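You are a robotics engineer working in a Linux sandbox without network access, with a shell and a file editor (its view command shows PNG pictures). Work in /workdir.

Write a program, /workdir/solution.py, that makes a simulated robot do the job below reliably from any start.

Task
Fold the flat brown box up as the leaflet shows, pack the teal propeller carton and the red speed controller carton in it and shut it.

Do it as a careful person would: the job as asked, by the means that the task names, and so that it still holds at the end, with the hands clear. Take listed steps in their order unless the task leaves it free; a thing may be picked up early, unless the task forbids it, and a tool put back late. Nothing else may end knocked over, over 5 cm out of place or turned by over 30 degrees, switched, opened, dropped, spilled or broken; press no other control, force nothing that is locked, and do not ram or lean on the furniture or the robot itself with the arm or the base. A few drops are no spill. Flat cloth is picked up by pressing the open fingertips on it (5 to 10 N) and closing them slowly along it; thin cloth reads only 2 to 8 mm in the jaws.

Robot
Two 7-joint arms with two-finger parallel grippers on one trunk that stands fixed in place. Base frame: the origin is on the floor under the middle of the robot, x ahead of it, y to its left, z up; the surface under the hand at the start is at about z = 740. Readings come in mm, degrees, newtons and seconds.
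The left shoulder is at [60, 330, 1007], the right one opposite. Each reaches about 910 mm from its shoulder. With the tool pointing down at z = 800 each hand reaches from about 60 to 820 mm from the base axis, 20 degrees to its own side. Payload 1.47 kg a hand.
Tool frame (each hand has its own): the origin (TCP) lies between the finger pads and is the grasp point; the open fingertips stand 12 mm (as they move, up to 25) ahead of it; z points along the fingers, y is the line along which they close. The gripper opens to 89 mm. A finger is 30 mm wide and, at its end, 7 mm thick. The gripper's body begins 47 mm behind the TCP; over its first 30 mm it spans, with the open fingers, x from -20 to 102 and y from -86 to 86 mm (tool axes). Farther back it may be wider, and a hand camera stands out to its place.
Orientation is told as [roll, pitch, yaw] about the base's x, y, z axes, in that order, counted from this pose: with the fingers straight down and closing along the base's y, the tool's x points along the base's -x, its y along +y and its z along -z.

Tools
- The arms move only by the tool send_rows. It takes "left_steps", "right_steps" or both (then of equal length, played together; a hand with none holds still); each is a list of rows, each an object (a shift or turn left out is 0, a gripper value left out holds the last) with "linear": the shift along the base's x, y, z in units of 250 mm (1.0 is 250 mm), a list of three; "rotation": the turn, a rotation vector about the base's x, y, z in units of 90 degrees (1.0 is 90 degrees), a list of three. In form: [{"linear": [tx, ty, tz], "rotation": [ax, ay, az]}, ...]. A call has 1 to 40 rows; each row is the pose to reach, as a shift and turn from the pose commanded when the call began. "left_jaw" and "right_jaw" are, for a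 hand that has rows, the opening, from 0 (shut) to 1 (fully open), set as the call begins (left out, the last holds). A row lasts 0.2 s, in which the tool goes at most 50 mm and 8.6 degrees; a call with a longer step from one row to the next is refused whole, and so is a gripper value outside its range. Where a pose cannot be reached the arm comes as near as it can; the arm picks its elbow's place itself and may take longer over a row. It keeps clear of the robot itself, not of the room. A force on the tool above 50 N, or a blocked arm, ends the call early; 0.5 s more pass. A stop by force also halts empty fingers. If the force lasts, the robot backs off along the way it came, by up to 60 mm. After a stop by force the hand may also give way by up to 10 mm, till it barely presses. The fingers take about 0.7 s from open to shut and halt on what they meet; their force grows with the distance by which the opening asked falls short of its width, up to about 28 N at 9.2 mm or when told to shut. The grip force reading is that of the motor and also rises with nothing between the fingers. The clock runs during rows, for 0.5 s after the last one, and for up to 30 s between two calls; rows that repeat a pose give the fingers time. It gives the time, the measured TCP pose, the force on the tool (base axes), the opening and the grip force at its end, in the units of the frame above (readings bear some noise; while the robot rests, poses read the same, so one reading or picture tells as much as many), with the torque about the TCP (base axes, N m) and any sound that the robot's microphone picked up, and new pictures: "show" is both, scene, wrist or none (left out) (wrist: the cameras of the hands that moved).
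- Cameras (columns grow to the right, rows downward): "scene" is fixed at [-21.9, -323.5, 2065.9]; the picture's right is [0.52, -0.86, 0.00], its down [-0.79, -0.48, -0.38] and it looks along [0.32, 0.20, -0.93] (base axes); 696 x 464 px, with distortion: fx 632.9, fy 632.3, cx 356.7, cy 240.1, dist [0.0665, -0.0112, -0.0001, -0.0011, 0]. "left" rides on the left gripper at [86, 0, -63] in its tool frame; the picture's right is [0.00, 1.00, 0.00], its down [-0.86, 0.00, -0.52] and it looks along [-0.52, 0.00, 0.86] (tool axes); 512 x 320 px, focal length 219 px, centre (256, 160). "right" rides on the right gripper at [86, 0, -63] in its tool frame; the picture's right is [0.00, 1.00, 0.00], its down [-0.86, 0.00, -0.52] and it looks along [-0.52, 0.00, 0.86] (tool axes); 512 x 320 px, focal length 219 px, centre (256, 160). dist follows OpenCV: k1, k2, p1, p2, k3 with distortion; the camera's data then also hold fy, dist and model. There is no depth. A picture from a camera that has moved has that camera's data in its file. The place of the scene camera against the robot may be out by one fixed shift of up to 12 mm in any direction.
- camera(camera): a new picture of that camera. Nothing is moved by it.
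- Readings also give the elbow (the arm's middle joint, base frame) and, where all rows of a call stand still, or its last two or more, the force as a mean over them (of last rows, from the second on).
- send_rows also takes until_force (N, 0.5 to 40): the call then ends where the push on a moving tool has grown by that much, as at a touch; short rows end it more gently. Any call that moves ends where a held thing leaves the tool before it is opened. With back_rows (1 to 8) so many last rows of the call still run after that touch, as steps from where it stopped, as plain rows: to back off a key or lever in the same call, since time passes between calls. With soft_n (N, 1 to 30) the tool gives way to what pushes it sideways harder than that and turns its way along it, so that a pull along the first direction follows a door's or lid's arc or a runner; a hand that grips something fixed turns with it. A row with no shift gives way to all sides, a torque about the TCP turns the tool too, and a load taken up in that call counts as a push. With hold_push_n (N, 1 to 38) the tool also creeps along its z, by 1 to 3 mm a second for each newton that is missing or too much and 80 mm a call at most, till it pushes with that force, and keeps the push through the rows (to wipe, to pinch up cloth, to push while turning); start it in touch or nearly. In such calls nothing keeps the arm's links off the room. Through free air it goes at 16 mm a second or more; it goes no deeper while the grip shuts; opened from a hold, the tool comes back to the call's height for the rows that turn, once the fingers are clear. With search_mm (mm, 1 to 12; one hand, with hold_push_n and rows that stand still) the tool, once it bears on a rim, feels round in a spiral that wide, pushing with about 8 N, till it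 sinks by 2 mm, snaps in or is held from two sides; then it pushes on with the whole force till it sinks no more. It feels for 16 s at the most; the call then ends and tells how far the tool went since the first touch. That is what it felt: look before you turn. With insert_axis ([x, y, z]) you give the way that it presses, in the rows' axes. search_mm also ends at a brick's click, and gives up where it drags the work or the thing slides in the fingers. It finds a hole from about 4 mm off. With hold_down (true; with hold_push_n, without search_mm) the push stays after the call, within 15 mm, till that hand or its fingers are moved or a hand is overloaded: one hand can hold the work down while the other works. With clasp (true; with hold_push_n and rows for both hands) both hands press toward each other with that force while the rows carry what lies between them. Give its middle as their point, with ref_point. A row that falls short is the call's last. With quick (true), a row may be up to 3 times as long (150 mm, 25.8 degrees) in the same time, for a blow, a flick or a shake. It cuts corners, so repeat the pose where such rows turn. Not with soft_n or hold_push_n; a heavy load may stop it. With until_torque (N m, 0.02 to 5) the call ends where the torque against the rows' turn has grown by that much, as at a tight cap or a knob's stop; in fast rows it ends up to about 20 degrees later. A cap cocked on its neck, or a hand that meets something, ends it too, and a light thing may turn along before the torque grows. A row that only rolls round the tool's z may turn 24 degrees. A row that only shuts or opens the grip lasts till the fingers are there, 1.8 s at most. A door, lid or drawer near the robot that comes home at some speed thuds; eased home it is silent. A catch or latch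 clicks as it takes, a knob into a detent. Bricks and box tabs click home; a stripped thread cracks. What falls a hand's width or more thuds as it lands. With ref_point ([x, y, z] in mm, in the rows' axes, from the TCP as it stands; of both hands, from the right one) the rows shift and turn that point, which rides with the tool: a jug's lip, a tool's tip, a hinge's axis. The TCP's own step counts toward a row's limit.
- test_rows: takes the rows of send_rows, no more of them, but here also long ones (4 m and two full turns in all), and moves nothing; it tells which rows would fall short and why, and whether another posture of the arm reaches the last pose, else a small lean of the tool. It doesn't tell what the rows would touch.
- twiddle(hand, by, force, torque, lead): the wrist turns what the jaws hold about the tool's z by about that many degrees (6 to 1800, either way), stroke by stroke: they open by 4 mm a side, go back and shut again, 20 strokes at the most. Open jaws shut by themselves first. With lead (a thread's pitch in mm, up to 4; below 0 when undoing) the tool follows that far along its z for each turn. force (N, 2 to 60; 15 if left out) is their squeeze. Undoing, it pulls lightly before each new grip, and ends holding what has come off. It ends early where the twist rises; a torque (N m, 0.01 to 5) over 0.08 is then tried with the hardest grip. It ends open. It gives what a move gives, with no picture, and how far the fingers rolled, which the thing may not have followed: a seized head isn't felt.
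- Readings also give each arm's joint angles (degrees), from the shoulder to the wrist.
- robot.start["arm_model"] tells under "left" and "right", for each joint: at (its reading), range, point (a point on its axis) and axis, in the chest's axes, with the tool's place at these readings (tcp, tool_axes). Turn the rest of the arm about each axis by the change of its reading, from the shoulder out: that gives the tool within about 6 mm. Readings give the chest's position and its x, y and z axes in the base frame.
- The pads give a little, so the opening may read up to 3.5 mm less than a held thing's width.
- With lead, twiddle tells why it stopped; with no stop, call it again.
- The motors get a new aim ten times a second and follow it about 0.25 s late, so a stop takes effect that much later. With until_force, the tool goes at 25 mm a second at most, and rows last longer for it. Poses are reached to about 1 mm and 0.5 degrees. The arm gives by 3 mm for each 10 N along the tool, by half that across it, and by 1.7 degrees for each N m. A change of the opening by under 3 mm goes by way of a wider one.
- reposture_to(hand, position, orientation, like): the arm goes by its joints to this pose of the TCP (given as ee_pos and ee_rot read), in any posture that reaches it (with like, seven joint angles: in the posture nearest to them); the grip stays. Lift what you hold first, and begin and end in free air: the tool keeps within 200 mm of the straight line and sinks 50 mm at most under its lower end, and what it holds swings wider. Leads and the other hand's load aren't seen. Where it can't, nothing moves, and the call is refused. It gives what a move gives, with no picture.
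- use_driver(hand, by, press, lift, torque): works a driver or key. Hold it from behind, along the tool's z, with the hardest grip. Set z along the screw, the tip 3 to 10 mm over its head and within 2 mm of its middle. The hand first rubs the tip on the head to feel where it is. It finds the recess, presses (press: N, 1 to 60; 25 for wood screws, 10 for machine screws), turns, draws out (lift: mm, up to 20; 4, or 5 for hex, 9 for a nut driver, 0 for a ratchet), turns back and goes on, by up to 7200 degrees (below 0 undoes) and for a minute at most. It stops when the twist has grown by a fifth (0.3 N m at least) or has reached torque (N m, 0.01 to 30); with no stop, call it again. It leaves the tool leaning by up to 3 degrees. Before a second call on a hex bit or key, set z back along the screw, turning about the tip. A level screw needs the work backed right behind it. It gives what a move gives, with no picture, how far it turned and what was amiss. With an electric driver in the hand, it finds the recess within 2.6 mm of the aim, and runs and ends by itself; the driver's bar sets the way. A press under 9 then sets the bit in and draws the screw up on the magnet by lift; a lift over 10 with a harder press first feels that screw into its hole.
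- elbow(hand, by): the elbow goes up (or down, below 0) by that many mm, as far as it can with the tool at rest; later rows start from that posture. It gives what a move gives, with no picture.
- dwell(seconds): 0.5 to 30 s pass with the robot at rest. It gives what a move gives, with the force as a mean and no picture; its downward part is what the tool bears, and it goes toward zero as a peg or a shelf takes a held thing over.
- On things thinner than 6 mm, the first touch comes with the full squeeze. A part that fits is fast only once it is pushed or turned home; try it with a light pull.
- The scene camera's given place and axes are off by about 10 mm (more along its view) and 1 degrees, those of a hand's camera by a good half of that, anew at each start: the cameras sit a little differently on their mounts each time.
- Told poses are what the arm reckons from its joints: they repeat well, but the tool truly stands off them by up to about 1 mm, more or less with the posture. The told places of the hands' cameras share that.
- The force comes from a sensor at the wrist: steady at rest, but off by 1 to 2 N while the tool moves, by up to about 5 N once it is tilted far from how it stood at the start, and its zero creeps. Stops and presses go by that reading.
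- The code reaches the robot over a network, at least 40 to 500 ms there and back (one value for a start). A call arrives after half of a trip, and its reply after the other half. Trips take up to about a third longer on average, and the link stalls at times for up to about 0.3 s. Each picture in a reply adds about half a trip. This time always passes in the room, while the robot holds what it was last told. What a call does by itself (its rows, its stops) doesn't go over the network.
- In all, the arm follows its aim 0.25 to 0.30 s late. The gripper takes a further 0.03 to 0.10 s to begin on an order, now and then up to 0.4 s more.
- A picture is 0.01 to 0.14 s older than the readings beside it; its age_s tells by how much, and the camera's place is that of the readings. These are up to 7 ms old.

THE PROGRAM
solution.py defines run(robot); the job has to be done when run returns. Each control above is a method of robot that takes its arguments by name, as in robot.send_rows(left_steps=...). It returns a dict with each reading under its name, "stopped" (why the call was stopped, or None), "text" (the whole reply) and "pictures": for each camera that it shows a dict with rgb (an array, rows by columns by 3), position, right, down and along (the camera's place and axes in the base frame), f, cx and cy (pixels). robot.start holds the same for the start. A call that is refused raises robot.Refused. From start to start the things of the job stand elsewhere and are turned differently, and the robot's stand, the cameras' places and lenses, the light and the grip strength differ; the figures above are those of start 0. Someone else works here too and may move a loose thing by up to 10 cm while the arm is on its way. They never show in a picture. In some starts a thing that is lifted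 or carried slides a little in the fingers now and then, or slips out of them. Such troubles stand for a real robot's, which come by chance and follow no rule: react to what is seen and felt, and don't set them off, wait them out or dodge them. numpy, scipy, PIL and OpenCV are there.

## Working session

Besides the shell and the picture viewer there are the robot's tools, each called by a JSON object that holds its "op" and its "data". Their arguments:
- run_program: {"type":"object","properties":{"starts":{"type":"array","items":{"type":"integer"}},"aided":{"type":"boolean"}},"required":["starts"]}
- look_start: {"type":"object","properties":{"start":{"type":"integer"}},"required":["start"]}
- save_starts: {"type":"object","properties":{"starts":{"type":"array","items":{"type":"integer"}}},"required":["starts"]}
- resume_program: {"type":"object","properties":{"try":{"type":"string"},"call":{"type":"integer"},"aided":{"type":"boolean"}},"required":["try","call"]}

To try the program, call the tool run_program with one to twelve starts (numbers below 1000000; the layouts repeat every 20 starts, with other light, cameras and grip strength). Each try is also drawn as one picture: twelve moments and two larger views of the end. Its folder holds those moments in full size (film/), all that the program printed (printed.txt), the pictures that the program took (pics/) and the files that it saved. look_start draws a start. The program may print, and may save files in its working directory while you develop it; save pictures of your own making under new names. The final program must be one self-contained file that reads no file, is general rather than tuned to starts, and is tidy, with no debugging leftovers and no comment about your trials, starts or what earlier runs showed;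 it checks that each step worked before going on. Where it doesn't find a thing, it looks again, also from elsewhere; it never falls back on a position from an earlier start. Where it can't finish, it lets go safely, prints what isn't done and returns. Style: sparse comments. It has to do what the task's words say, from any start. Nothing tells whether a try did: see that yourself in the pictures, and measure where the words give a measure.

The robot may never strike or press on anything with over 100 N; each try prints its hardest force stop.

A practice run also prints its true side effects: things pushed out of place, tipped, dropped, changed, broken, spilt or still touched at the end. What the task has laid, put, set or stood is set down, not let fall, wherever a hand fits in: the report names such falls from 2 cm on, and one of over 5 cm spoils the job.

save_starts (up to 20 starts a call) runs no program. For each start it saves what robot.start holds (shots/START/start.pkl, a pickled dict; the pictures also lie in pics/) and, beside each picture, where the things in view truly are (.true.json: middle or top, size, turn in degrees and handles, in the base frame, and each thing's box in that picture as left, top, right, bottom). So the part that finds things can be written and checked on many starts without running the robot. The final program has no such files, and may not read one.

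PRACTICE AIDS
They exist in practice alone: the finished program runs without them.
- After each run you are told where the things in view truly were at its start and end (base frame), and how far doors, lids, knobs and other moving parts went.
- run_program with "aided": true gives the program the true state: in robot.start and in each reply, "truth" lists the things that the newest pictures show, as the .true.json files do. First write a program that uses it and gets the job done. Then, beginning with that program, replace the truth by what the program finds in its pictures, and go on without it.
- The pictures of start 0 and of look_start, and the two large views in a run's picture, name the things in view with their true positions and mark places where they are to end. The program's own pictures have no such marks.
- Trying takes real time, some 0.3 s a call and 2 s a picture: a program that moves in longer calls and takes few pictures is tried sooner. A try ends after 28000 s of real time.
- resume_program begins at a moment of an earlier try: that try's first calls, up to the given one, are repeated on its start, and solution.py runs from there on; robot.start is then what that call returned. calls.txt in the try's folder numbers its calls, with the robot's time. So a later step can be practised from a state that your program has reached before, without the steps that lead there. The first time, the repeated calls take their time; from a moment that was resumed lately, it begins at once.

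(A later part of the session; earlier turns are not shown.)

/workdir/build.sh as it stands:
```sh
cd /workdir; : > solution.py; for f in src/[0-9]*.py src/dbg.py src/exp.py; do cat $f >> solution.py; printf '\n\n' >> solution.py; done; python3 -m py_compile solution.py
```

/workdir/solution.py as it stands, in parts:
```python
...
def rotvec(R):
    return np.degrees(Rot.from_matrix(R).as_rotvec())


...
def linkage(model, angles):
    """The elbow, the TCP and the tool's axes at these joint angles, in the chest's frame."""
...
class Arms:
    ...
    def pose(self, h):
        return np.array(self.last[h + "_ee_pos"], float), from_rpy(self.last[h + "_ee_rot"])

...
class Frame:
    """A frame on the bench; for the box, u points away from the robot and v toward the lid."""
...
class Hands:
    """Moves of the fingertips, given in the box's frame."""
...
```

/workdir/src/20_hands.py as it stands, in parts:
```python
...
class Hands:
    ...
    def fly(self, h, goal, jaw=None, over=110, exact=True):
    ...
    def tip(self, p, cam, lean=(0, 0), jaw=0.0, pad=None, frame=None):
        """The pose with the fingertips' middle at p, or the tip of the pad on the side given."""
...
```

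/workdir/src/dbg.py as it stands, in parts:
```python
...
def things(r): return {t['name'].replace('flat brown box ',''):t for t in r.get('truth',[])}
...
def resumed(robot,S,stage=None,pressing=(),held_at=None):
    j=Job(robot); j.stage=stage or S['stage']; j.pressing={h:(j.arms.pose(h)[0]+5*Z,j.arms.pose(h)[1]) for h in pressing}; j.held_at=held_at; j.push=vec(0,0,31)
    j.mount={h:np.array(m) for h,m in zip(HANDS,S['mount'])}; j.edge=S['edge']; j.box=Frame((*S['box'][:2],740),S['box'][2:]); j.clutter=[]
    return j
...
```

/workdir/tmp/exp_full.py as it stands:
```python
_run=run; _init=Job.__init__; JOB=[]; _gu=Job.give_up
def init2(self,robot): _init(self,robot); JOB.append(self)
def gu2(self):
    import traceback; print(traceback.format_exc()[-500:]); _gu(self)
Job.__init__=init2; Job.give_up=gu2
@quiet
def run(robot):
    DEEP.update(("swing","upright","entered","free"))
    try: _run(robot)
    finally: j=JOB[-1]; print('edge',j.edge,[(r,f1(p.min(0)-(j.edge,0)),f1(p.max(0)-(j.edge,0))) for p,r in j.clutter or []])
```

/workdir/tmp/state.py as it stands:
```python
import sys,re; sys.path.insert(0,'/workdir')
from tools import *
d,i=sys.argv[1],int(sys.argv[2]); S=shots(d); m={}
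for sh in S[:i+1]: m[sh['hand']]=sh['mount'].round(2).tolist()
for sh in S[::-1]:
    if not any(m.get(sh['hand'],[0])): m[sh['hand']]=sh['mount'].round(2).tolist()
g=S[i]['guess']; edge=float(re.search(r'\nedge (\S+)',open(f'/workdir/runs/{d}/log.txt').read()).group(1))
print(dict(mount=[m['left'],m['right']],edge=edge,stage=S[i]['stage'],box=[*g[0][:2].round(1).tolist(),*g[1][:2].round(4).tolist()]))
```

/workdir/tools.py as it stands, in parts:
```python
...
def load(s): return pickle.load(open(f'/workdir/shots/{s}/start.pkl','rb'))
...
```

```bash
cd /workdir && tail -2 runs/072_start43/calls.txt; python3 tmp/state.py 072_start43 54 > tmp/S.txt; cat > src/exp.py <<E
@quiet
def run(robot):
    S=$(cat tmp/S.txt)
    j=resumed(robot,S); h='left'
    for k,(u,v,z,lean) in enumerate(((0,-60,90,0),(0,-20,75,0),(60,-30,75,0))):
        j.fly(h,j.tip((u,v,z),(0,-1),jaw=89),89,over=100,exact=False)
        r=robot.camera(camera=h); cv2.imwrite(f'p{k}.png',r['pictures'][h]['rgb'][...,::-1])
        print({n:t.get('now') for n,t in things(r).items()})
E
bash build.sh
```

```text
522 861.2 s dwell
523 861.4 s camera
```

{"op": "resume_program", "data": {"try": "072_start43", "call": 523, "aided": true}}

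```text
start 43: the program ran to its end; ended at 870 s after 7 calls; force stops 0; side effects: none; picture: runs/073_start43/film.png
truly, at the start (base frame, mm): flat brown box middle [541.0, 257.0, 741.0], turned 156.0 degrees; teal propeller carton middle [591.0, -156.0, 750.0], turned 140.0 degrees; flat brown box inside top [540.0, 256.0, 743.0], turned 156.0 degrees; red speed controller carton middle [475.0, -171.0, 750.0], turned 8.0 degrees; flat brown box right back ear middle [398.0, 211.0, 741.0], turned to 0.0 degrees (shut 90.0, open 0.0); flat brown box lid flap middle [423.0, -6.0, 741.0], turned to 0.0 degrees (shut 90.0, open 0.0); flat brown box back wall middle [499.0, 165.0, 741.0], turned to -0.0 degrees (shut 90.0, open 0.0); flat brown box right lid wing middle [367.0, 116.0, 741.0], turned to 0.0 degrees (shut 90.0, open 0.0); flat brown box right side middle [439.0, 303.0, 741.0], turned to 0.0 degrees (shut 90.0, open 0.0); flat brown box lid middle [460.0, 77.0, 741.0], turned to 0.0 degrees (shut 90.0, open 0.0); flat brown box left lid wing middle [551.0, 33.0, 741.0], turned to 0.0 degrees (shut 90.0, open 0.0); flat brown box left back ear middle [601.0, 120.0, 741.0], turned to 0.0 degrees (shut 90.0, open 0.0); flat brown box right front ear middle [481.0, 396.0, 741.0], turned to -0.0 degrees (shut 90.0, open 0.0); flat brown box front wall middle [582.0, 350.0, 741.0], turned to -0.0 degrees (shut 90.0, open 0.0); flat brown box left side middle [642.0, 212.0, 741.0], turned to 0.0 degrees (shut 90.0, open 0.0); flat brown box wall top middle [593.0, 375.0, 741.0], turned to -0.0 degrees (shut 90.0, open 0.0)
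truly, at the end (base frame, mm): flat brown box middle [469.0, 191.0, 741.0], turned -180.0 degrees; flat brown box left lid wing middle [550.0, 187.0, 773.0], turned to 92.5 degrees (shut 90.0, open 0.0); flat brown box left side middle [555.0, 191.0, 766.0], turned to 89.1 degrees (shut 90.0, open 0.0); flat brown box left front ear middle [526.0, 264.0, 766.0], turned to 89.6 degrees (shut 90.0, open 0.0); flat brown box lid middle [469.0, 184.0, 791.0], turned to 91.8 degrees (shut 90.0, open 0.0); flat brown box wall top middle [469.0, 264.0, 791.0], turned to 78.6 degrees (shut 90.0, open 0.0); flat brown box lid flap middle [469.0, 256.0, 772.0], turned to 87.8 degrees (shut 90.0, open 0.0); flat brown box inner wall middle [469.0, 261.0, 768.0], turned to 100.4 degrees (shut 90.0, open 0.0); flat brown box front wall middle [469.0, 268.0, 766.0], turned to 89.5 degrees (shut 90.0, open 0.0); flat brown box back wall middle [469.0, 113.0, 766.0], turned to 87.6 degrees (shut 90.0, open 0.0); flat brown box right lid wing middle [388.0, 187.0, 773.0], turned to 92.9 degrees (shut 90.0, open 0.0); flat brown box right side middle [382.0, 191.0, 766.0], turned to 89.1 degrees (shut 90.0, open 0.0); box leaflet middle [880.0, 187.0, 873.0], turned -102.0 degrees
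truly, parts that move: flat brown box right back ear turns from 90 (shut) to 0 (open) degrees: 0 at the start, -75.8 to 172.1 on the way, 91.4 at the end; flat brown box lid flap turns from 90 (shut) to 0 (open) degrees: 0 at the start, -1.1 to 135.1 on the way, 87.8 at the end; flat brown box back wall turns from 90 (shut) to 0 (open) degrees: -0 at the start, -0 to 90.6 on the way, 87.6 at the end; flat brown box right lid wing turns from 90 (shut) to 0 (open) degrees: 0 at the start, -0.2 to 171.7 on the way, 92.9 at the end; flat brown box right side turns from 90 (shut) to 0 (open) degrees: 0 at the start, -1.5 to 160.3 on the way, 89.1 at the end; flat brown box lid turns from 90 (shut) to 0 (open) degrees: 0 at the start, -1.1 to 91.8 on the way, 91.8 at the end; flat brown box left lid wing turns from 90 (shut) to 0 (open) degrees: 0 at the start, 0 to 172 on the way, 92.5 at the end; flat brown box left back ear turns from 90 (shut) to 0 (open) degrees: 0 at the start, -73.7 to 172.1 on the way, 91.4 at the end
```

```bash
cd /workdir && d=$(ls -d runs/* | tail -1); echo $d; cut -c1-500 $d/log.txt; python3 -c "
from PIL import Image
a=Image.new('RGB',(1536,320))
for k in range(3): a.paste(Image.open('$d/p%d.png'%k),(512*k,0))
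a.save('tmp/a.png')"
```

```text
runs/073_start43
{'flat brown box': None, 'teal propeller carton': None, 'inside': None, 'red speed controller carton': None, 'wall top': 78.6, 'lid flap': 87.8, 'inner wall': 100.4, 'front wall': 89.5, 'lid': 91.8, 'left front ear': 89.6, 'right lid wing': 92.9, 'left lid wing': 92.5, 'right side': 89.1, 'left side': 89.1, 'back wall': 87.6, 'right back ear': 91.4}
{'flat brown box': None, 'teal propeller carton': None, 'inside': None, 'red speed controller carton': None, 'lid': 91.8, 'wall top': 78.6, 'lid flap': 87.8, 'inner wall': 100.4, 'front wall': 89.5, 'left front ear': 89.6, 'right lid wing': 92.9, 'left lid wing': 92.5, 'right side': 89.1, 'left side': 89.1, 'back wall': 87.6, 'right back ear': 91.4}
{'flat brown box': None, 'teal propeller carton': None, 'inside': None, 'red speed controller carton': None, 'left lid wing': 92.5, 'left side': 89.1, 'left front ear': 89.6, 'lid': 91.8, 'wall top': 78.6, 'lid flap': 87.8, 'inner wall': 100.4, 'front wall': 89.5, 'left back ear': 91.4, 'back wall': 87.6, 'right lid wing': 92.9, 'right side': 89.1}
{}{}
```

View /workdir/tmp/a.png

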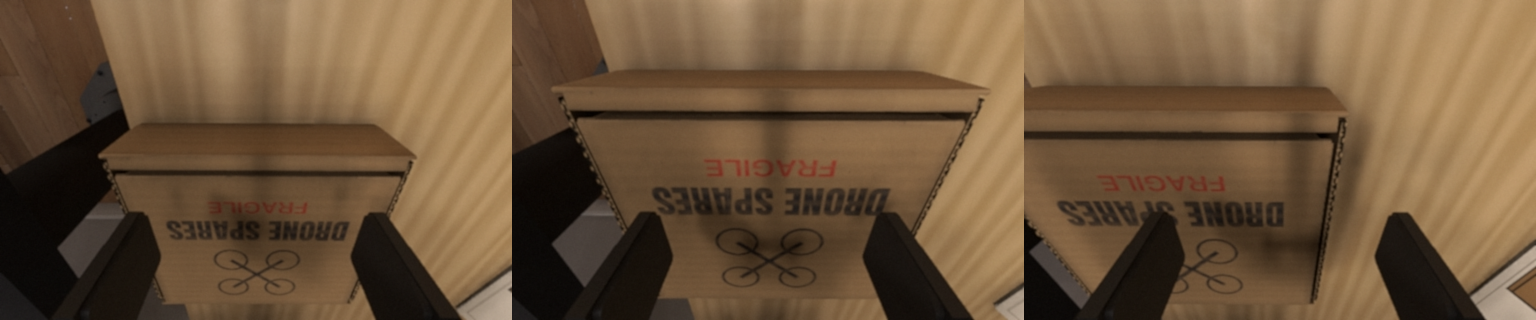

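```bash
cd /workdir && cp tmp/exp_full.py src/exp.py && bash build.sh && cat > tmp/t11.py <<'E'
import sys,pickle; sys.path.insert(0,'/workdir')
from solution import *
s=pickle.load(open('shots/0/start.pkl','rb')); model=s['arm_model']['left']; chest=np.array(s['chest position'])
low,high=np.transpose(model['range'])
H=Hands.__new__(Hands)
rng=np.random.default_rng(0)
def best(pose):
    out=[]
    for k in range(6):
        q0=np.array([20,-40,20,165,0,50,150.])+rng.normal(0,25,7)
        def m(q):
            e,p,R=linkage(model,q); return np.hstack([p+chest-pose[0],4*rotvec(R@pose[1].T),0.05*(q[3]-100),0.01*max(0,-80-q[1])*20])
        r=least_squares(m,np.clip(q0,low+1,high-1),bounds=(low,high)); out.append((r.cost,r.x,np.linalg.norm(r.fun[:6])))
    c,q,err=min(out,key=lambda o:o[0]); return np.round(q).astype(int).tolist(),round(err,1)
for x,y in ((362,95),(348,105),(362,60),(348,70),(362,30),(348,40)):
    H.box=Frame((x,y,740),Y)
    for lean,jaw in ((7,46),(12,46)):
        print(x,y,lean,best(H.tip((-131,198,0),(0,1),(-lean,0),jaw,(-1,0))),best(H.tip((-131,215,90),(0,1),(-7,0),40,(-1,0))) if lean==7 else '')
E
python3 tmp/t11.py
```

```text
362 95 7 ([-31, -79, 87, 181, 90, 74, 58], np.float64(7.1)) ([36, -82, -40, 181, -44, 75, 128], np.float64(0.1))
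362 95 12 ([-29, -69, 86, 181, 90, 61, 59], np.float64(22.0)) 
348 105 7 ([12, -7, 1, 163, 175, -16, -72], np.float64(0.0)) ([43, -98, -48, 181, -53, 93, 133], np.float64(1.8))
348 105 12 ([6, -12, 10, 168, 175, -13, -70], np.float64(0.0)) 
362 60 7 ([-20, -78, 87, 181, 90, 71, 68], np.float64(0.1)) ([53, -81, -44, 179, -50, 77, 143], np.float64(0.1))
362 60 12 ([-17, -69, 87, 181, 90, 59, 71], np.float64(12.9)) 
348 70 7 ([-21, -82, 88, 181, 89, 77, 68], np.float64(11.2)) ([51, -90, -44, 181, -50, 85, 142], np.float64(0.9))
348 70 12 ([-18, -77, 89, 181, 90, 69, 71], np.float64(25.5)) 
362 30 7 ([-18, -79, 89, 178, 90, 72, 74], np.float64(0.1)) ([69, -81, -49, 176, -56, 80, 158], np.float64(0.1))
362 30 12 ([-8, -69, 88, 181, 90, 57, 80], np.float64(1.3)) 
348 40 7 ([-12, -80, 88, 181, 90, 73, 77], np.float64(1.5)) ([58, -81, -40, 180, -46, 77, 149], np.float64(0.1))
348 40 12 ([-8, -75, 90, 181, 90, 65, 81], np.float64(14.2)) 
```

```bash
cd /workdir && ls && wc -l src/*.py && cat build.sh && cat src/40_job.py
```

```text
__pycache__
build.sh
last.sh
logs.sh
old
pics
runs
shots
solution.py
src
start0
sum.py
tmp
tools.py
view.sh
  153 src/00_base.py
   67 src/05_shape.py
  121 src/10_eyes.py
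  179 src/12_marks.py
  167 src/20_hands.py
  160 src/30_sight.py
  584 src/40_job.py
   85 src/dbg.py
   10 src/exp.py
   12 src/quiet.py
 1538 total
cd /workdir; : > solution.py; for f in src/[0-9]*.py src/dbg.py src/exp.py; do cat $f >> solution.py; printf '\n\n' >> solution.py; done; python3 -m py_compile solution.py
PRELOADS = (14, 15, 17, 20)


class Job(Sight):
    def __init__(self, robot):
        super().__init__(robot)
        self.held_at = None
        self.carrying = False

    # ---- making room ----

    def plan_place(self):
        """Where both hands can reach all of the blank: clear of the bench's edge, or well over it."""
        inside = np.arange(min(max(self.edge + 166, 405), 500), self.edge + 161, -5)
        for x, share in [*((x, 1) for x in inside), *((x, 0.75) for x in inside[-1:]), (self.edge + 92, 1)]:
            most, wish = np.interp(x, (420, 460, 500, 540), (235, 200, 160, 115)), self.box.origin[1]
            if self.end_of("left") == 1:
                v, low, high = Y, 50, min(most, 95)
            else:
                v, low, high = -Y, min(130, most), most
                wish = max([wish] + [c.corners()[:, 1].max() + LID_END + 52 for c in self.cartons.values()
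                                     if abs(c.frame.origin[0] - x) < 170])
            for y in sorted([np.clip(wish, low, high), *np.linspace(low, high, 6)], key=lambda y: abs(y - wish)):
                place = Frame((x, y, self.table), v)
                outline = place.point(OUTLINE)
                if all(gap(outline, points) > share * room for points, room in self.clutter):
                    return place
        return place

    def make_room(self, place, room):
        """Moves the cartons that lie within room mm of the blank's way to its place."""
        taken = np.vstack([f.point(OUTLINE) for f in (self.box, place)])
        for name in sorted(CARTONS, key=lambda n: self.cartons[n].frame.origin[1]):
            for tries in range(5):
                carton = self.cartons[name]
                if gap(carton.corners(), taken) > room:
                    break
                carton = self.find_carton(name)
                rest = [c.corners() for n, c in self.cartons.items() if n != name]
                here = carton.frame.origin
                spots = [vec(x, y, here[2]) for x in np.arange(max(self.edge + 90, 390), 660, 15)
                         for y in np.arange(-340, -100, 15)]
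                for spot in sorted(spots, key=lambda s: np.linalg.norm(s - here) + 4 * max(0, -270 - s[1])):
                    there = carton.corners() + spot - here
                    if (gap(there, taken) > 58 and all(gap(there, c) > 40 for c in rest)
                            and all(gap(there, points) > 2 * wide for points, wide in self.clutter)):
                        break
                else:
                    raise Unfinished("there is no room for the box")
                clear = all(gap(np.vstack([there, carton.corners()]), c) > 25 for c in rest)
                if self.pick(name, tries):
                    lift = (14 if clear else 36) * Z
                    self.move("right", [self.shifted("right", lift), self.shifted("right", lift + spot - here)], mm=25)
                    self.set_down(lift[2])
                    self.find_carton(name, spot)
            else:
                raise Unfinished(f"the {name} carton could not be moved out of the way")

    def shove(self, start, way, path, jaw):
        """Pushes the blank by its edge at start, first toward way, through the frames in path."""
        start, way = vec(*start), vec(*way)
        middle = self.box.point(start)
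        h = "left" if middle[1] + path[-1].point(start)[1] > 0 else "right"
        self.park(other(h))
        cam = way if self.box.way(way) @ (3, 1 if h == "left" else -1, 0) > 0 else -way
        lean = 0.0
        if way[0] and (way[0] < 0 or middle[0] < 290):
            lean = 18.0 if way[0] < 0 else 25.0
        c, s = along(lean)
        at = lambda f, back, z: self.tip((*(start - way * (15 * c + back)), z + 15 * s), cam, lean * way, jaw, frame=f)
        self.fly(h, at(self.box, 14, 8), jaw)
        z = self.feel(h, lambda z: at(self.box, 14, z), 0)
        z = 0.8 if z is None else z + 1
        self.log("bench", h, z)
        if z < 3:
            self.move(h, [at(self.box, 14, z)] + [at(f, 0, z) for f in [self.box] + path], mm=12, hold=1)
            self.move(h, at(path[-1], 6, z + 2), mm=10)
            self.box = path[-1]
        self.log("shoved", h)
        self.move(h, self.shifted(h, 70 * Z))

    def square_up(self, place):
        """Pushes the blank to its place, one end after the other while it is askew."""
        ends = ((-90.0, SIDE + WALL), (212.0, WING + WING_DEPTH))
        others = (((-155.0, 83.0), (0.0, SIDE + WALL)), ((288.0, 74.0), (100.0, SIDE + WALL)))

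        def elbow_room(spot):
            return min(250, np.linalg.norm((box.point((80 - spot[1], spot[0])) - SHOULDERS["left"])[:2]))

        for _ in range(12):
            box = self.box
            need = [place.origin[0] - box.point((0, v))[0] for v, _ in ends]
            dx, dy = (place.origin - box.origin)[:2]
            self.log("square", "left", dx, dy, box.skew())
            if abs(box.skew()) > 3.5:
                k = int(np.argmax(np.abs(need)))
                if need[k] > 0 > need[1 - k] + 10:
                    k = 1 - k
                (v, half), pivot = ends[k], box.point((0, ends[1 - k][0]))
                arm = box.point((0, v)) - pivot
                sweep = math.asin(np.clip((arm[0] + need[k]) / np.linalg.norm(arm), -0.7, 0.7)) - math.asin(unit(arm)[0])
                turns = [turn(Z, -math.degrees(sweep) * np.sign(arm[1]) * s) for s in (0.33, 0.67, 1)]
                path = [Frame(pivot + T @ (box.origin - pivot), T @ box.axes[:, 1]) for T in turns]
                if need[k] > 0:
                    v, half = max((ends[k], *others[k]), key=elbow_room)
                self.shove((-np.sign(need[k]) * half, v), (np.sign(need[k]), 0), path, 0)
            elif abs(dx) > 9 or self.on_brink():
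                self.shove((-np.sign(dx) * (SIDE + WALL), 60), (np.sign(dx), 0), [Frame(box.origin + dx * X, place.axes[:, 1])], 80)
            elif abs(dy) > 15:
                way = np.sign(box.axes[1, 1] * dy)
                self.shove((0, FRONT_END - 3 if way > 0 else LID_END), (0, way), [place], 80)
            else:
                return
            self.find_box("left", 60, 260)
        raise Unfinished("the blank could not be pushed to where both hands reach it")

    def on_brink(self):
        """Tells whether the near flaps end so close to the bench's edge that a finger would catch on it."""
        return 105 < self.box.origin[0] - self.edge < 157

    def at_place(self, place, slack):
        near = np.all(np.abs(place.origin - self.box.origin)[:2] < vec(9, 15) + slack)
        return near and abs(self.box.skew()) < 3.5 + slack / 4 and not self.on_brink()

    def arrange(self):
        """Brings the blank to where it can be folded, with nothing in the way, and holds it there."""
        for rounds in range(4):
            place = self.plan_place()
            self.log("place", "right", place.origin)
            self.make_room(place, 42)
            if rounds or not self.at_place(place, 0):
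                self.find_box("left", 60, 260)
            self.square_up(place)
            if not rounds:
                self.calibrate()
                if self.on_brink():
                    continue
            self.make_room(self.box, 28)
            self.hold("right", -16 * self.end_of("left"))
            if self.at_place(place, 14):
                return
            self.let_go("right")
        raise Unfinished("the blank does not stay in its place")

    # ---- holding ----

    def hold(self, h, spot):
        """One hand presses the box down at a place v on the card, or on the front wall; the other one looks."""
        e, eye, self.held_at = self.end_of(h), h if self.stage == "front up" else other(h), spot
        if spot == "wall":
            v, z, cam, lean, push, start = -79, RIM, (0, -1), (0, -25), 28, 11
        else:
            v, z, cam, lean, push, start = spot, CARD, (1, 0), (0, 30 * e), 32, 70 if spot > LID else 11
        for _ in range(4):
            self.track(eye)
            finger = self.box.point((0, v))
            if self.press(h, lambda z: self.tip((0, v, z), cam, lean), z, push, start):
                if eye == h:
                    return
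                stage = self.stage
                if v > LID and stage == "open":
                    self.stage = "lid"
                self.track(eye)
                if np.linalg.norm(self.box.point((0, v)) - finger) < 9:
                    return
                self.stage = stage
            self.stand_by(h)
        raise Unfinished("the box could not be held down")

    def keep_hold(self, h):
        if not self.holds(h):
            self.stand_by(h)
            self.hold(h, self.held_at)

    def check(self, h):
        """Renews the other hand's hold if it was lost, and looks where the box is."""
        self.keep_hold(other(h))
        self.track(h)

    # ---- folding ----

    def pry(self, h, hinge, out, length, cam, angle, preload=14.0):
        """Lifts a flat flap by pressing a pad on its edge, far enough to leave it standing off the bench."""
        hinge, out = vec(*hinge), vec(*out)
        self.keep_hold(other(h))
        overhang = self.edge - self.box.point(hinge + out * length)[0]
        jaw, lean, z, preload = (46, 12, -2, 0.75 * preload) if overhang > 10 else (40, 7, 0.9, preload)
        at = lambda r, z: self.tip((*(hinge + out * r), z), cam, lean * out, jaw, out)
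        self.fly(h, at(length + 8, 7), jaw)
        free = self.felt(h)
        met = self.feel(h, lambda z: at(length + 8, z), 0, 2.5) if overhang < -20 else None
        if met is None:
            self.move(h, at(length + 8, z), mm=4)
        else:
            z = max(met + 0.2, -0.8)
        self.log("bench", h, z, overhang)
        r, push, down = length + 2, 0.0, 0.0
        for _ in range(8):
            r -= np.clip((preload - push) * 0.7, 0, 8)
            if self.move(h, at(r, z - 0.3), mm=4, hold=1):
                r += 2
                self.move(h, at(r, z - 0.3), mm=2, hold=1)
            push, down = (self.felt(h) - free)[:2] @ out, (self.felt(h) - free)[2]
            z += 0.2 * max(0, down - 2.5)
            if not self.holds(other(h)):
                self.move(h, [at(r + 15, z + 2), at(length + 10, 40)], mm=12)
                return False
            if push > preload - 2 and down < 5 or r < length - 26:
                break
        self.log("preload", h, r - length, push, _)

        def arc(deg):
            (c, s), crease = along(deg), 4.0 * min(1, deg / 10)
            return at(r + (length - 0.6 * push) * (c - 1) - 0.6 * crease * s - more * c,
                      z + length * s - 0.3 * (push * s - crease * c) - 0.5 * more * s)

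        more = 0.0
        for a, b, mm in ((0, 6, 2), (6, 15, 2), (15, 30, 3), (30, angle, 4)):
            if self.move(h, [arc(t) for t in np.linspace(a, b, 4)[1:]], mm=mm, hold=int(b < angle)):
                self.move(h, at(length + 10, 40), mm=12)
                return False
            felt = self.felt(h) - free
            radial = vec(felt[:2] @ out, felt[2]) @ along(b)
            self.log("arc", h, b, radial)
            more += np.clip(0.55 * (preload - radial), -3, 3)
        self.move(h, [arc(angle * 0.7), at(length + 8, length * along(angle * 0.45)[1])], mm=8)
        return radial > 0.3 * preload

    def sweep(self, h, hinge, out, length, cam, to):
        """Carries the edge of a raised flap on a pad, then pushes it over; gives the force it meets at the end."""
        hinge, out, jaw = vec(*hinge), vec(*out), 40.0
        at = lambda r, z: self.tip((*(hinge + out * r), z), cam, 7 * out, jaw, out)
        arm = length - 9

        def on(deg):
            c, s = along(deg)
            if deg <= 90:
                return at(length * c + 1.5 * s - np.interp(deg, (30, 90), (7, 3)), max(4, length * s - 10.5))
            return at(arm * c + 1.5 * s - 2, 1.5 + arm * s - 1.5 * c)

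        self.fly(h, at(length + 8, 5), jaw, over=90)
        free = self.felt(h)
        degs = list(np.arange(22, to, 12)) + [to]
        if self.move(h, [on(d) for d in degs], mm=9, hold=1):
            self.move(h, at(length + 8, length + 30), mm=14)
            return 0.0
        for _ in range(5):
            high = self.above(h, on(to))
            if high < 0.7 or np.linalg.norm(self.felt(h) - free) > 17:
                break
            self.move(h, self.shifted(h, self.box.way((*(-out * high * 0.4), -min(high * 1.3, 5)))), mm=3, hold=1)
        borne = np.linalg.norm(self.felt(h) - free)
        self.log("swept", h, borne)
        self.move(h, [on(d) for d in degs[::-1] if d >= 90] + [on(70), at(length * 0.8, length + 30)], mm=14)
        self.log("back", h)
        return borne

    def fold(self, h, what, pry_at, sweep_at, out, length, cam, to, least):
        """Folds a flat flap far past upright, so that it springs back to about where it belongs."""
        for preload in PRELOADS:
            if not self.pry(h, pry_at, out, length, cam, 52, preload) and not self.holds(other(h)):
                continue
            self.check(h)
            if self.sweep(h, sweep_at, out, length, cam, to) > least:
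                return
        raise Unfinished(f"{what} could not be folded up")

    def sides(self):
        e = self.end_of("left")
        for s in (1, -1):
            self.fold("left", "a side", (s * SIDE, 10 * e), (s * SIDE, 30 * e), (s, 0), WALL, (0, e), 163, 5)
            self.stage = "one side" if s > 0 else "sides"

    def ear(self, h, s):
        """Pushes an ear inward and pinches it against its side wall."""
        e = self.end_of(h)
        at = lambda du, dv, z=16, jaw=0: self.tip((s * (SIDE + du), e * (EAR + dv), z), (0, e), jaw=jaw)
        self.fly(h, at(47, 14), 0)
        self.move(h, [at(32, 28), at(0, 36), at(-12, 34)], mm=10)
        self.log("ear1", h)
        self.move(h, at(-10, 26, jaw=60), jaw=60, hold=2)
        self.move(h, [at(-10, -5, jaw=60), at(-3, -32, jaw=60)], mm=8)
        self.move(h, at(-1.5, -32, jaw=10), jaw=0, hold=5)
        pinched = self.arms.width(h)
        self.move(h, at(-3, -32, jaw=18), jaw=18, hold=1)
        self.move(h, at(-3, -32, 80, jaw=18), mm=15)
        self.log("ear", h, pinched)
        return pinched > 5.5

    def ears(self):
        for h in HANDS:
            if h == "right":
                self.hold("left", 40 if self.end_of("left") == 1 else -16)
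            for s in (1, -1):
                for _ in range(3):
                    self.check(h)
                    if self.ear(h, s):
                        break
                else:
                    raise Unfinished("an ear could not be folded in")
        self.stage = "ears"

    def front(self):
        h = self.hand_at(-1)
        if other(h) not in self.pressing:
            self.hold(other(h), 40)
        for preload in PRELOADS:
            self.check(h)
            if self.pry(h, (0, ROLL), (0, -1), 49, (1, 0), 65, preload):
                break
        else:
            raise Unfinished("the front wall could not be lifted")
        self.check(h)
        self.lift_front(h)
        way = ((-165, 60), (-140, 60), (-115, 70), (-95, 78), (-75, 80), (-58, 79), (-46, 74), (-39, 66), (-43, 57))
        for _ in range(4):
            if self.roll(h, way):
                return
            self.stage = "front up"
            self.stand_by(h)
            self.hold(other(h), 40)
            way = ((-165, 55), (-135, 55), (-110, 62), (-85, 63), (-65, 60), (-50, 56))  # the inner wall now stays bent
        raise Unfinished("the inner wall's tabs did not click into the base")

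    def lift_front(self, h):
        """Carries the inner wall's edge up on a pad till the front wall stands against the ears."""
        at = lambda v, z: self.tip((0, v, z), (1, 0), (0, -10), 40, (0, -1))
        self.fly(h, at(-185, 8), 40)
        way = ((-168, 8), (-160, 20), (-150, 35), (-135, 52), (-115, 68), (-95, 78), (-76, 82), (-60, 80))
        self.move(h, [at(*p) for p in way], mm=6, hold=1)
        self.log("carried", h)
        self.move(h, [at(-100, 85), at(-150, 80), at(-160, 110)], mm=15)
        self.log("rest", h)

    def roll(self, h, way):
        """Rolls the inner wall over the ears along the way and wedges it down; tells whether its tabs clicked."""
        at = lambda v, z: self.tip((0, v, z), (1, 0))
        self.fly(h, at(*way[0]), 0, over=125)
        free = self.felt(h)
        self.arms.heard = []
        self.move(h, [at(*p) for p in way[1:-2]], mm=8)
        for v, z in (*way[-2:], (-46, 49), (-45, 42), (-43, 34), (-46, 24), (-54, 18)):
            self.move(h, at(v, z), mm=5, hold=1)
            self.log("roll", h, v, z)
            if 30 < z < 56 and (self.felt(h) - free)[2] > 13 or not self.holds(other(h)):
                break
        else:
            v, z = self.wedge(h, at, v, z, free)
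        self.move(h, [at(v + 4, z + 8), at(-36, max(z + 12, 40)), at(-40, 120)], mm=10)
        self.log("rolled", h, self.arms.heard)
        clicks = self.arms.heard.count("click")
        if clicks:
            self.stage = "tray"
        if clicks == 1:
            self.check(h)
            self.fly(h, at(-74, RIM + 20), 0, over=125)
            self.move(h, at(-74, RIM - 10), mm=3, hold=1, until_force=30)
            self.move(h, at(-74, 120), mm=20)
            self.log("topped", h, self.arms.heard)
        return clicks > 0

    def wedge(self, h, at, v, z, free):
        """Presses the inner wall outward and down, easing off when it sticks so that its tabs can slide to their slots."""
        top, stopped = z, None
        for _ in range(42):
            _, out, down = self.felt(h) - free
            clicks, stuck = self.arms.heard.count("click"), stopped or down > 36
            if clicks > 1 or clicks and stuck or v < -68 and out < 3 and not stopped or not self.holds(other(h)):
                break
            lack = 13 + 0.3 * down - out
            if stuck:
                v, z = v + 5, min(z + 22, top)
            else:
                v -= np.clip(lack * 0.9, -2, 8)
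                z -= 0 if lack > 4 else 3 if down < 20 else 2
            stopped = self.move(h, at(v, z), mm=4, hold=1)
            self.log("wedge", h, v, z)
        return v, z

    def swing(self, h):
        """Grips the lid's flap and swings it up and down about the back wall's foot, taut so that the lid stays straight."""
        def at(t, taut, out=0.0):
            flap = np.interp(t, (10, 50), (65, 90))
            p = vec(BACK, CARD / 2) + (FLAP - BACK + taut) * along(t) + (15 + out) * along(flap)
            return self.tip((0, *p), (1, 0), (0, 90 - flap))

        self.fly(h, at(0, 0), 80, over=100)
        self.move(h, at(0, 0), jaw=0, hold=4)
        self.log("flap", h, self.arms.width(h))
        done = self.arms.width(h) > 1.2
        if done:
            arc = [at(0, 0)] + [at(t, 4) for t in range(10, 91, 10)]
            done = not self.move(h, arc[1:], mm=16, hold=1) and self.arms.width(h) > 1.2
            self.log("swing", h)
            top = self.arms.cmd[h][0][2] - 1
            self.move(h, [pose for pose in arc[:0:-1] if pose[0][2] < top] + arc[:1], mm=16, hold=1)
            self.log("swing", h)
        self.move(h, self.arms.cmd[h], jaw=50, hold=2)
        self.move(h, [at(0, 0, 20), at(20, 15, 50)], mm=20)
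        self.log("left", h)
        return done

    def back(self):
        """Raises the back wall with the lid, then lays the lid down again for its wings and flap."""
        h = self.hand_at(1)
        self.hold(other(h), 30)
        for preload in PRELOADS:
            self.pry(h, (0, FLAP), (0, 1), LID_END - FLAP, (1, 0), 55, preload)
            self.check(h)
            if self.swing(h):
                self.stage = "open"
                return
        raise Unfinished("the back wall could not be raised")

    def lid(self):
        h = self.hand_at(1)
        self.hold(other(h), 158)
        for s in (1, -1):
            self.fold(h, "a lid wing", (s * WING, 198), (s * WING, 215), (s, 0), WING_DEPTH, (0, 1), 172, 1.5)
            self.stage = "one wing" if s > 0 else "wings"
        self.check(h)
        if self.sweep(h, (0, FLAP), (0, 1), LID_END - FLAP, (1, 0), 133) < 1.5:
            self.fold(h, "the lid's flap", (0, FLAP), (0, FLAP), (0, 1), LID_END - FLAP, (1, 0), 133, 1.5)
        self.stand_by(h)
        self.stand_by(other(h))
        self.stage = "open"

    # ---- packing ----

    def pick(self, name, tries):
        """Grips a carton with the right hand, after a last look from just above it; tells whether it is held."""
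        h = "right"
        for _ in range(3):
            carton = self.cartons[name]
            f, (_, width, height) = carton.frame, carton.size
            cam = min((f.way((0, s)) for s in (1, -1)), key=lambda c: abs(split(h, attitude(c))[0] + 180))
            if any(room > 50 and gap((f.origin + 102 * cam)[None], points) < 10 for points, room in self.clutter):
                cam = -cam
            at = lambda z: self.tip((0, 0, z), (0, f.axes[:, 1] @ cam), jaw=width, frame=f)
            self.fly(h, at(height + 25), min(89, width + 34), over=140)
            seen = self.see_carton(self.picture(h), name, 0.7)
            now = self.cartons[name]
            still = now.size == carton.size and carton.shift_to(now) < 20 and abs(now.frame.axes[:, 1] @ cam) > 0.9
            if still:
                break
        if not still or not (seen or tries):
            self.move(h, self.shifted(h, 65 * Z))
            return False
        f = now.frame
        self.move(h, at(height + 12), mm=12)
        self.move(h, at(3), mm=5, hold=1, until_force=10)
        if self.above(h, at(0)) < height - 9:
            self.move(h, self.shifted(h, max(0, self.felt(h)[2] / 4) * Z), jaw=0, hold=3)
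            self.log("gripped", h, self.arms.width(h))
            self.carrying = abs(self.arms.width(h) - width + 1.5) < 5
            if self.carrying:
                return True
            self.move(h, self.arms.cmd[h], jaw=min(89, width + 34), hold=2)
        self.move(h, at(height + 90))
        return False

    def set_down(self, height, early=25.0):
        """Lowers the held carton, about this high over its place, till it stands; keeps it if it stands too early."""
        h, width = "right", self.arms.width("right")
        goal = self.shifted(h, -height * Z)
        if width > 12:
            for force in (4.5, 9):
                self.move(h, (goal[0] - 4 * Z, goal[1]), mm=4, hold=1, until_force=force)
                self.log("down", h, width, self.above(h, goal))
                if not 3 < self.above(h, goal) <= early:
                    break
            if self.above(h, goal) > early:
                self.move(h, (goal[0] + height * Z, goal[1]), mm=20)
                return
            self.move(h, self.shifted(h, 1.5 * Z), jaw=width + 12, hold=2)
        self.carrying = False
        self.move(h, self.shifted(h, 85 * Z), mm=25)

    def pack(self):
        h = "right"
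        self.park("left")
        places = {"teal": ((32, 8), (0, -1)), "red": ((-35, 0), (1, 0))}
        for name, (spot, cam) in places.items():
            placed = False
            for tries in range(6):
                if self.packed(self.find_box(h, 0, 190), name):
                    break
                if placed and any(self.packed(self.view(h, self.box.origin + d, X, 190), name) for d in (70 * Y, -70 * Y)):
                    break
                carton = self.find_carton(name)
                if not self.pick(name, tries):
                    continue
                grasp = self.arms.cmd[h]
                at = lambda z: self.tip((*spot, CARD + 3 + z), cam, jaw=carton.size[1])
                self.travel(h, self.route(h, at(RIM + 14), 125), mm=30)
                self.log("carried", h, self.arms.width(h))
                self.set_down(RIM + 14)
                placed = not self.carrying
                if self.carrying:
                    self.travel(h, self.route(h, (grasp[0] + 30 * Z, grasp[1]), 125), mm=30)
                    self.set_down(30, early=99)
            else:
                raise Unfinished(f"the {name} carton is not in the box")

    # ---- shutting ----

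    def tuck_lid(self):
        """One hand brings the lid over from behind, the other one guides its flap in behind the front wall."""
        back, front = self.hand_at(1), self.hand_at(-1)
        self.hold(front, "wall")

        def behind(t, d=108.0, clear=0.0):
            if t <= 90:
                p = on_lid(t)
                return self.tip((0, p[0] + 16.5 + clear, max(p[1] - 35, 12)), (0, 1))
            return self.tip((0, *(on_lid(t, d) + 1.5 * along(t - 90) + (15, 0))), (0, 1))

        def tuck(v, z):
            return self.tip((0, *(vec(v, z) - 15 * along(25))), (0, -1), (0, -25))

        self.fly(back, behind(5, clear=22), 0, over=190)
        self.move(back, [behind(t) for t in range(10, 101, 5)], mm=15)
        self.log("upright", back)
        self.move(back, [behind(*p) for p in ((115, 90), (125, 75), (135, 60), (144, 52))], mm=7, hold=1)
        self.log("over", back)
        self.let_go(front, self.box.way((0, -45, 26)))
        self.arms.go(**{back: [behind(152, 47), behind(160, 44)], front: tuck(-110, 82)}, mm=4, hold=1)
        self.log("low", back)
        self.move(front, [tuck(-88, 82), tuck(-61, 78)], mm=5, hold=1)
        self.log("tucked", front)
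        self.arms.go(**{back: behind(174, 44), front: tuck(-61, 65)}, mm=2.5, hold=1)
        self.log("entered", back)
        self.move(front, [tuck(-95, 72), tuck(-95, 108), self.tip((0, -62, 100), (0, -1), (0, -20))], mm=15)
        self.move(front, self.tip((0, -62, RIM + 12), (0, -1), (0, -20)), mm=6)
        self.log("pressed", front)
        self.move(back, [self.shifted(back, self.box.way(d)) for d in ((0, 0, 15), (0, 120, 70))], mm=20)

    def press_home(self):
        """Presses the lid's front edge down; tells whether it goes as low as the rims."""
        h = self.hand_at(-1)
        at = lambda z: self.tip((0, -64, z), (0, -1), (0, -3))
        if np.linalg.norm(self.arms.cmd[h][0] - at(RIM)[0]) > 40:
            self.fly(h, at(RIM + 40), 0, over=150)
        self.move(h, at(RIM + 8), mm=4, deg=5)
        stopped = self.move(h, at(RIM - 5), mm=2, until_force=8)
        proud = self.above(h, at(RIM))
        self.log("home", h, proud)
        self.move(h, at(RIM + 60), mm=12)
        self.log("free", h)
        return stopped and proud < 4.5

    def shut(self):
        for _ in range(3):
            self.stage = "packed"
            self.tuck_lid()
            self.stage = "shut"
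            if any(self.press_home() and self.looks_shut() for _ in range(2)):
                return
        raise Unfinished("the lid does not lie flush")

    def give_up(self):
        """Sets down what is carried, lets go of the box and lifts the hands clear."""
        if self.carrying:
            self.set_down(self.arms.cmd["right"][0][2] - self.table - 26, early=999)
        for h in HANDS:
            self.let_go(h)
            self.move(h, self.arms.cmd[h], jaw=max(self.jaw[h], 18), hold=1)
            self.move(h, self.shifted(h, max(0, self.table + 200 - self.arms.cmd[h][0][2]) * Z), mm=20)


def run(robot):
    job = Job(robot)
    steps = [("find the things", job.survey), ("make room", job.arrange), ("raise the sides", job.sides),
             ("turn the ears in", job.ears), ("raise and lock the front wall", job.front), ("raise the back wall", job.back),
             ("fold the lid's wings and flap", job.lid), ("pack the cartons", job.pack), ("shut the lid", job.shut)]
    for k, (_, step) in enumerate(steps):
        try:
            step()
        except Exception as trouble:
            print(f"Stopped: {trouble}. Not done: {', '.join(name for name, _ in steps[k:])}.")
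            with contextlib.suppress(robot.Refused):
                job.give_up()
            return
    print("The box is folded, packed and shut.")
```

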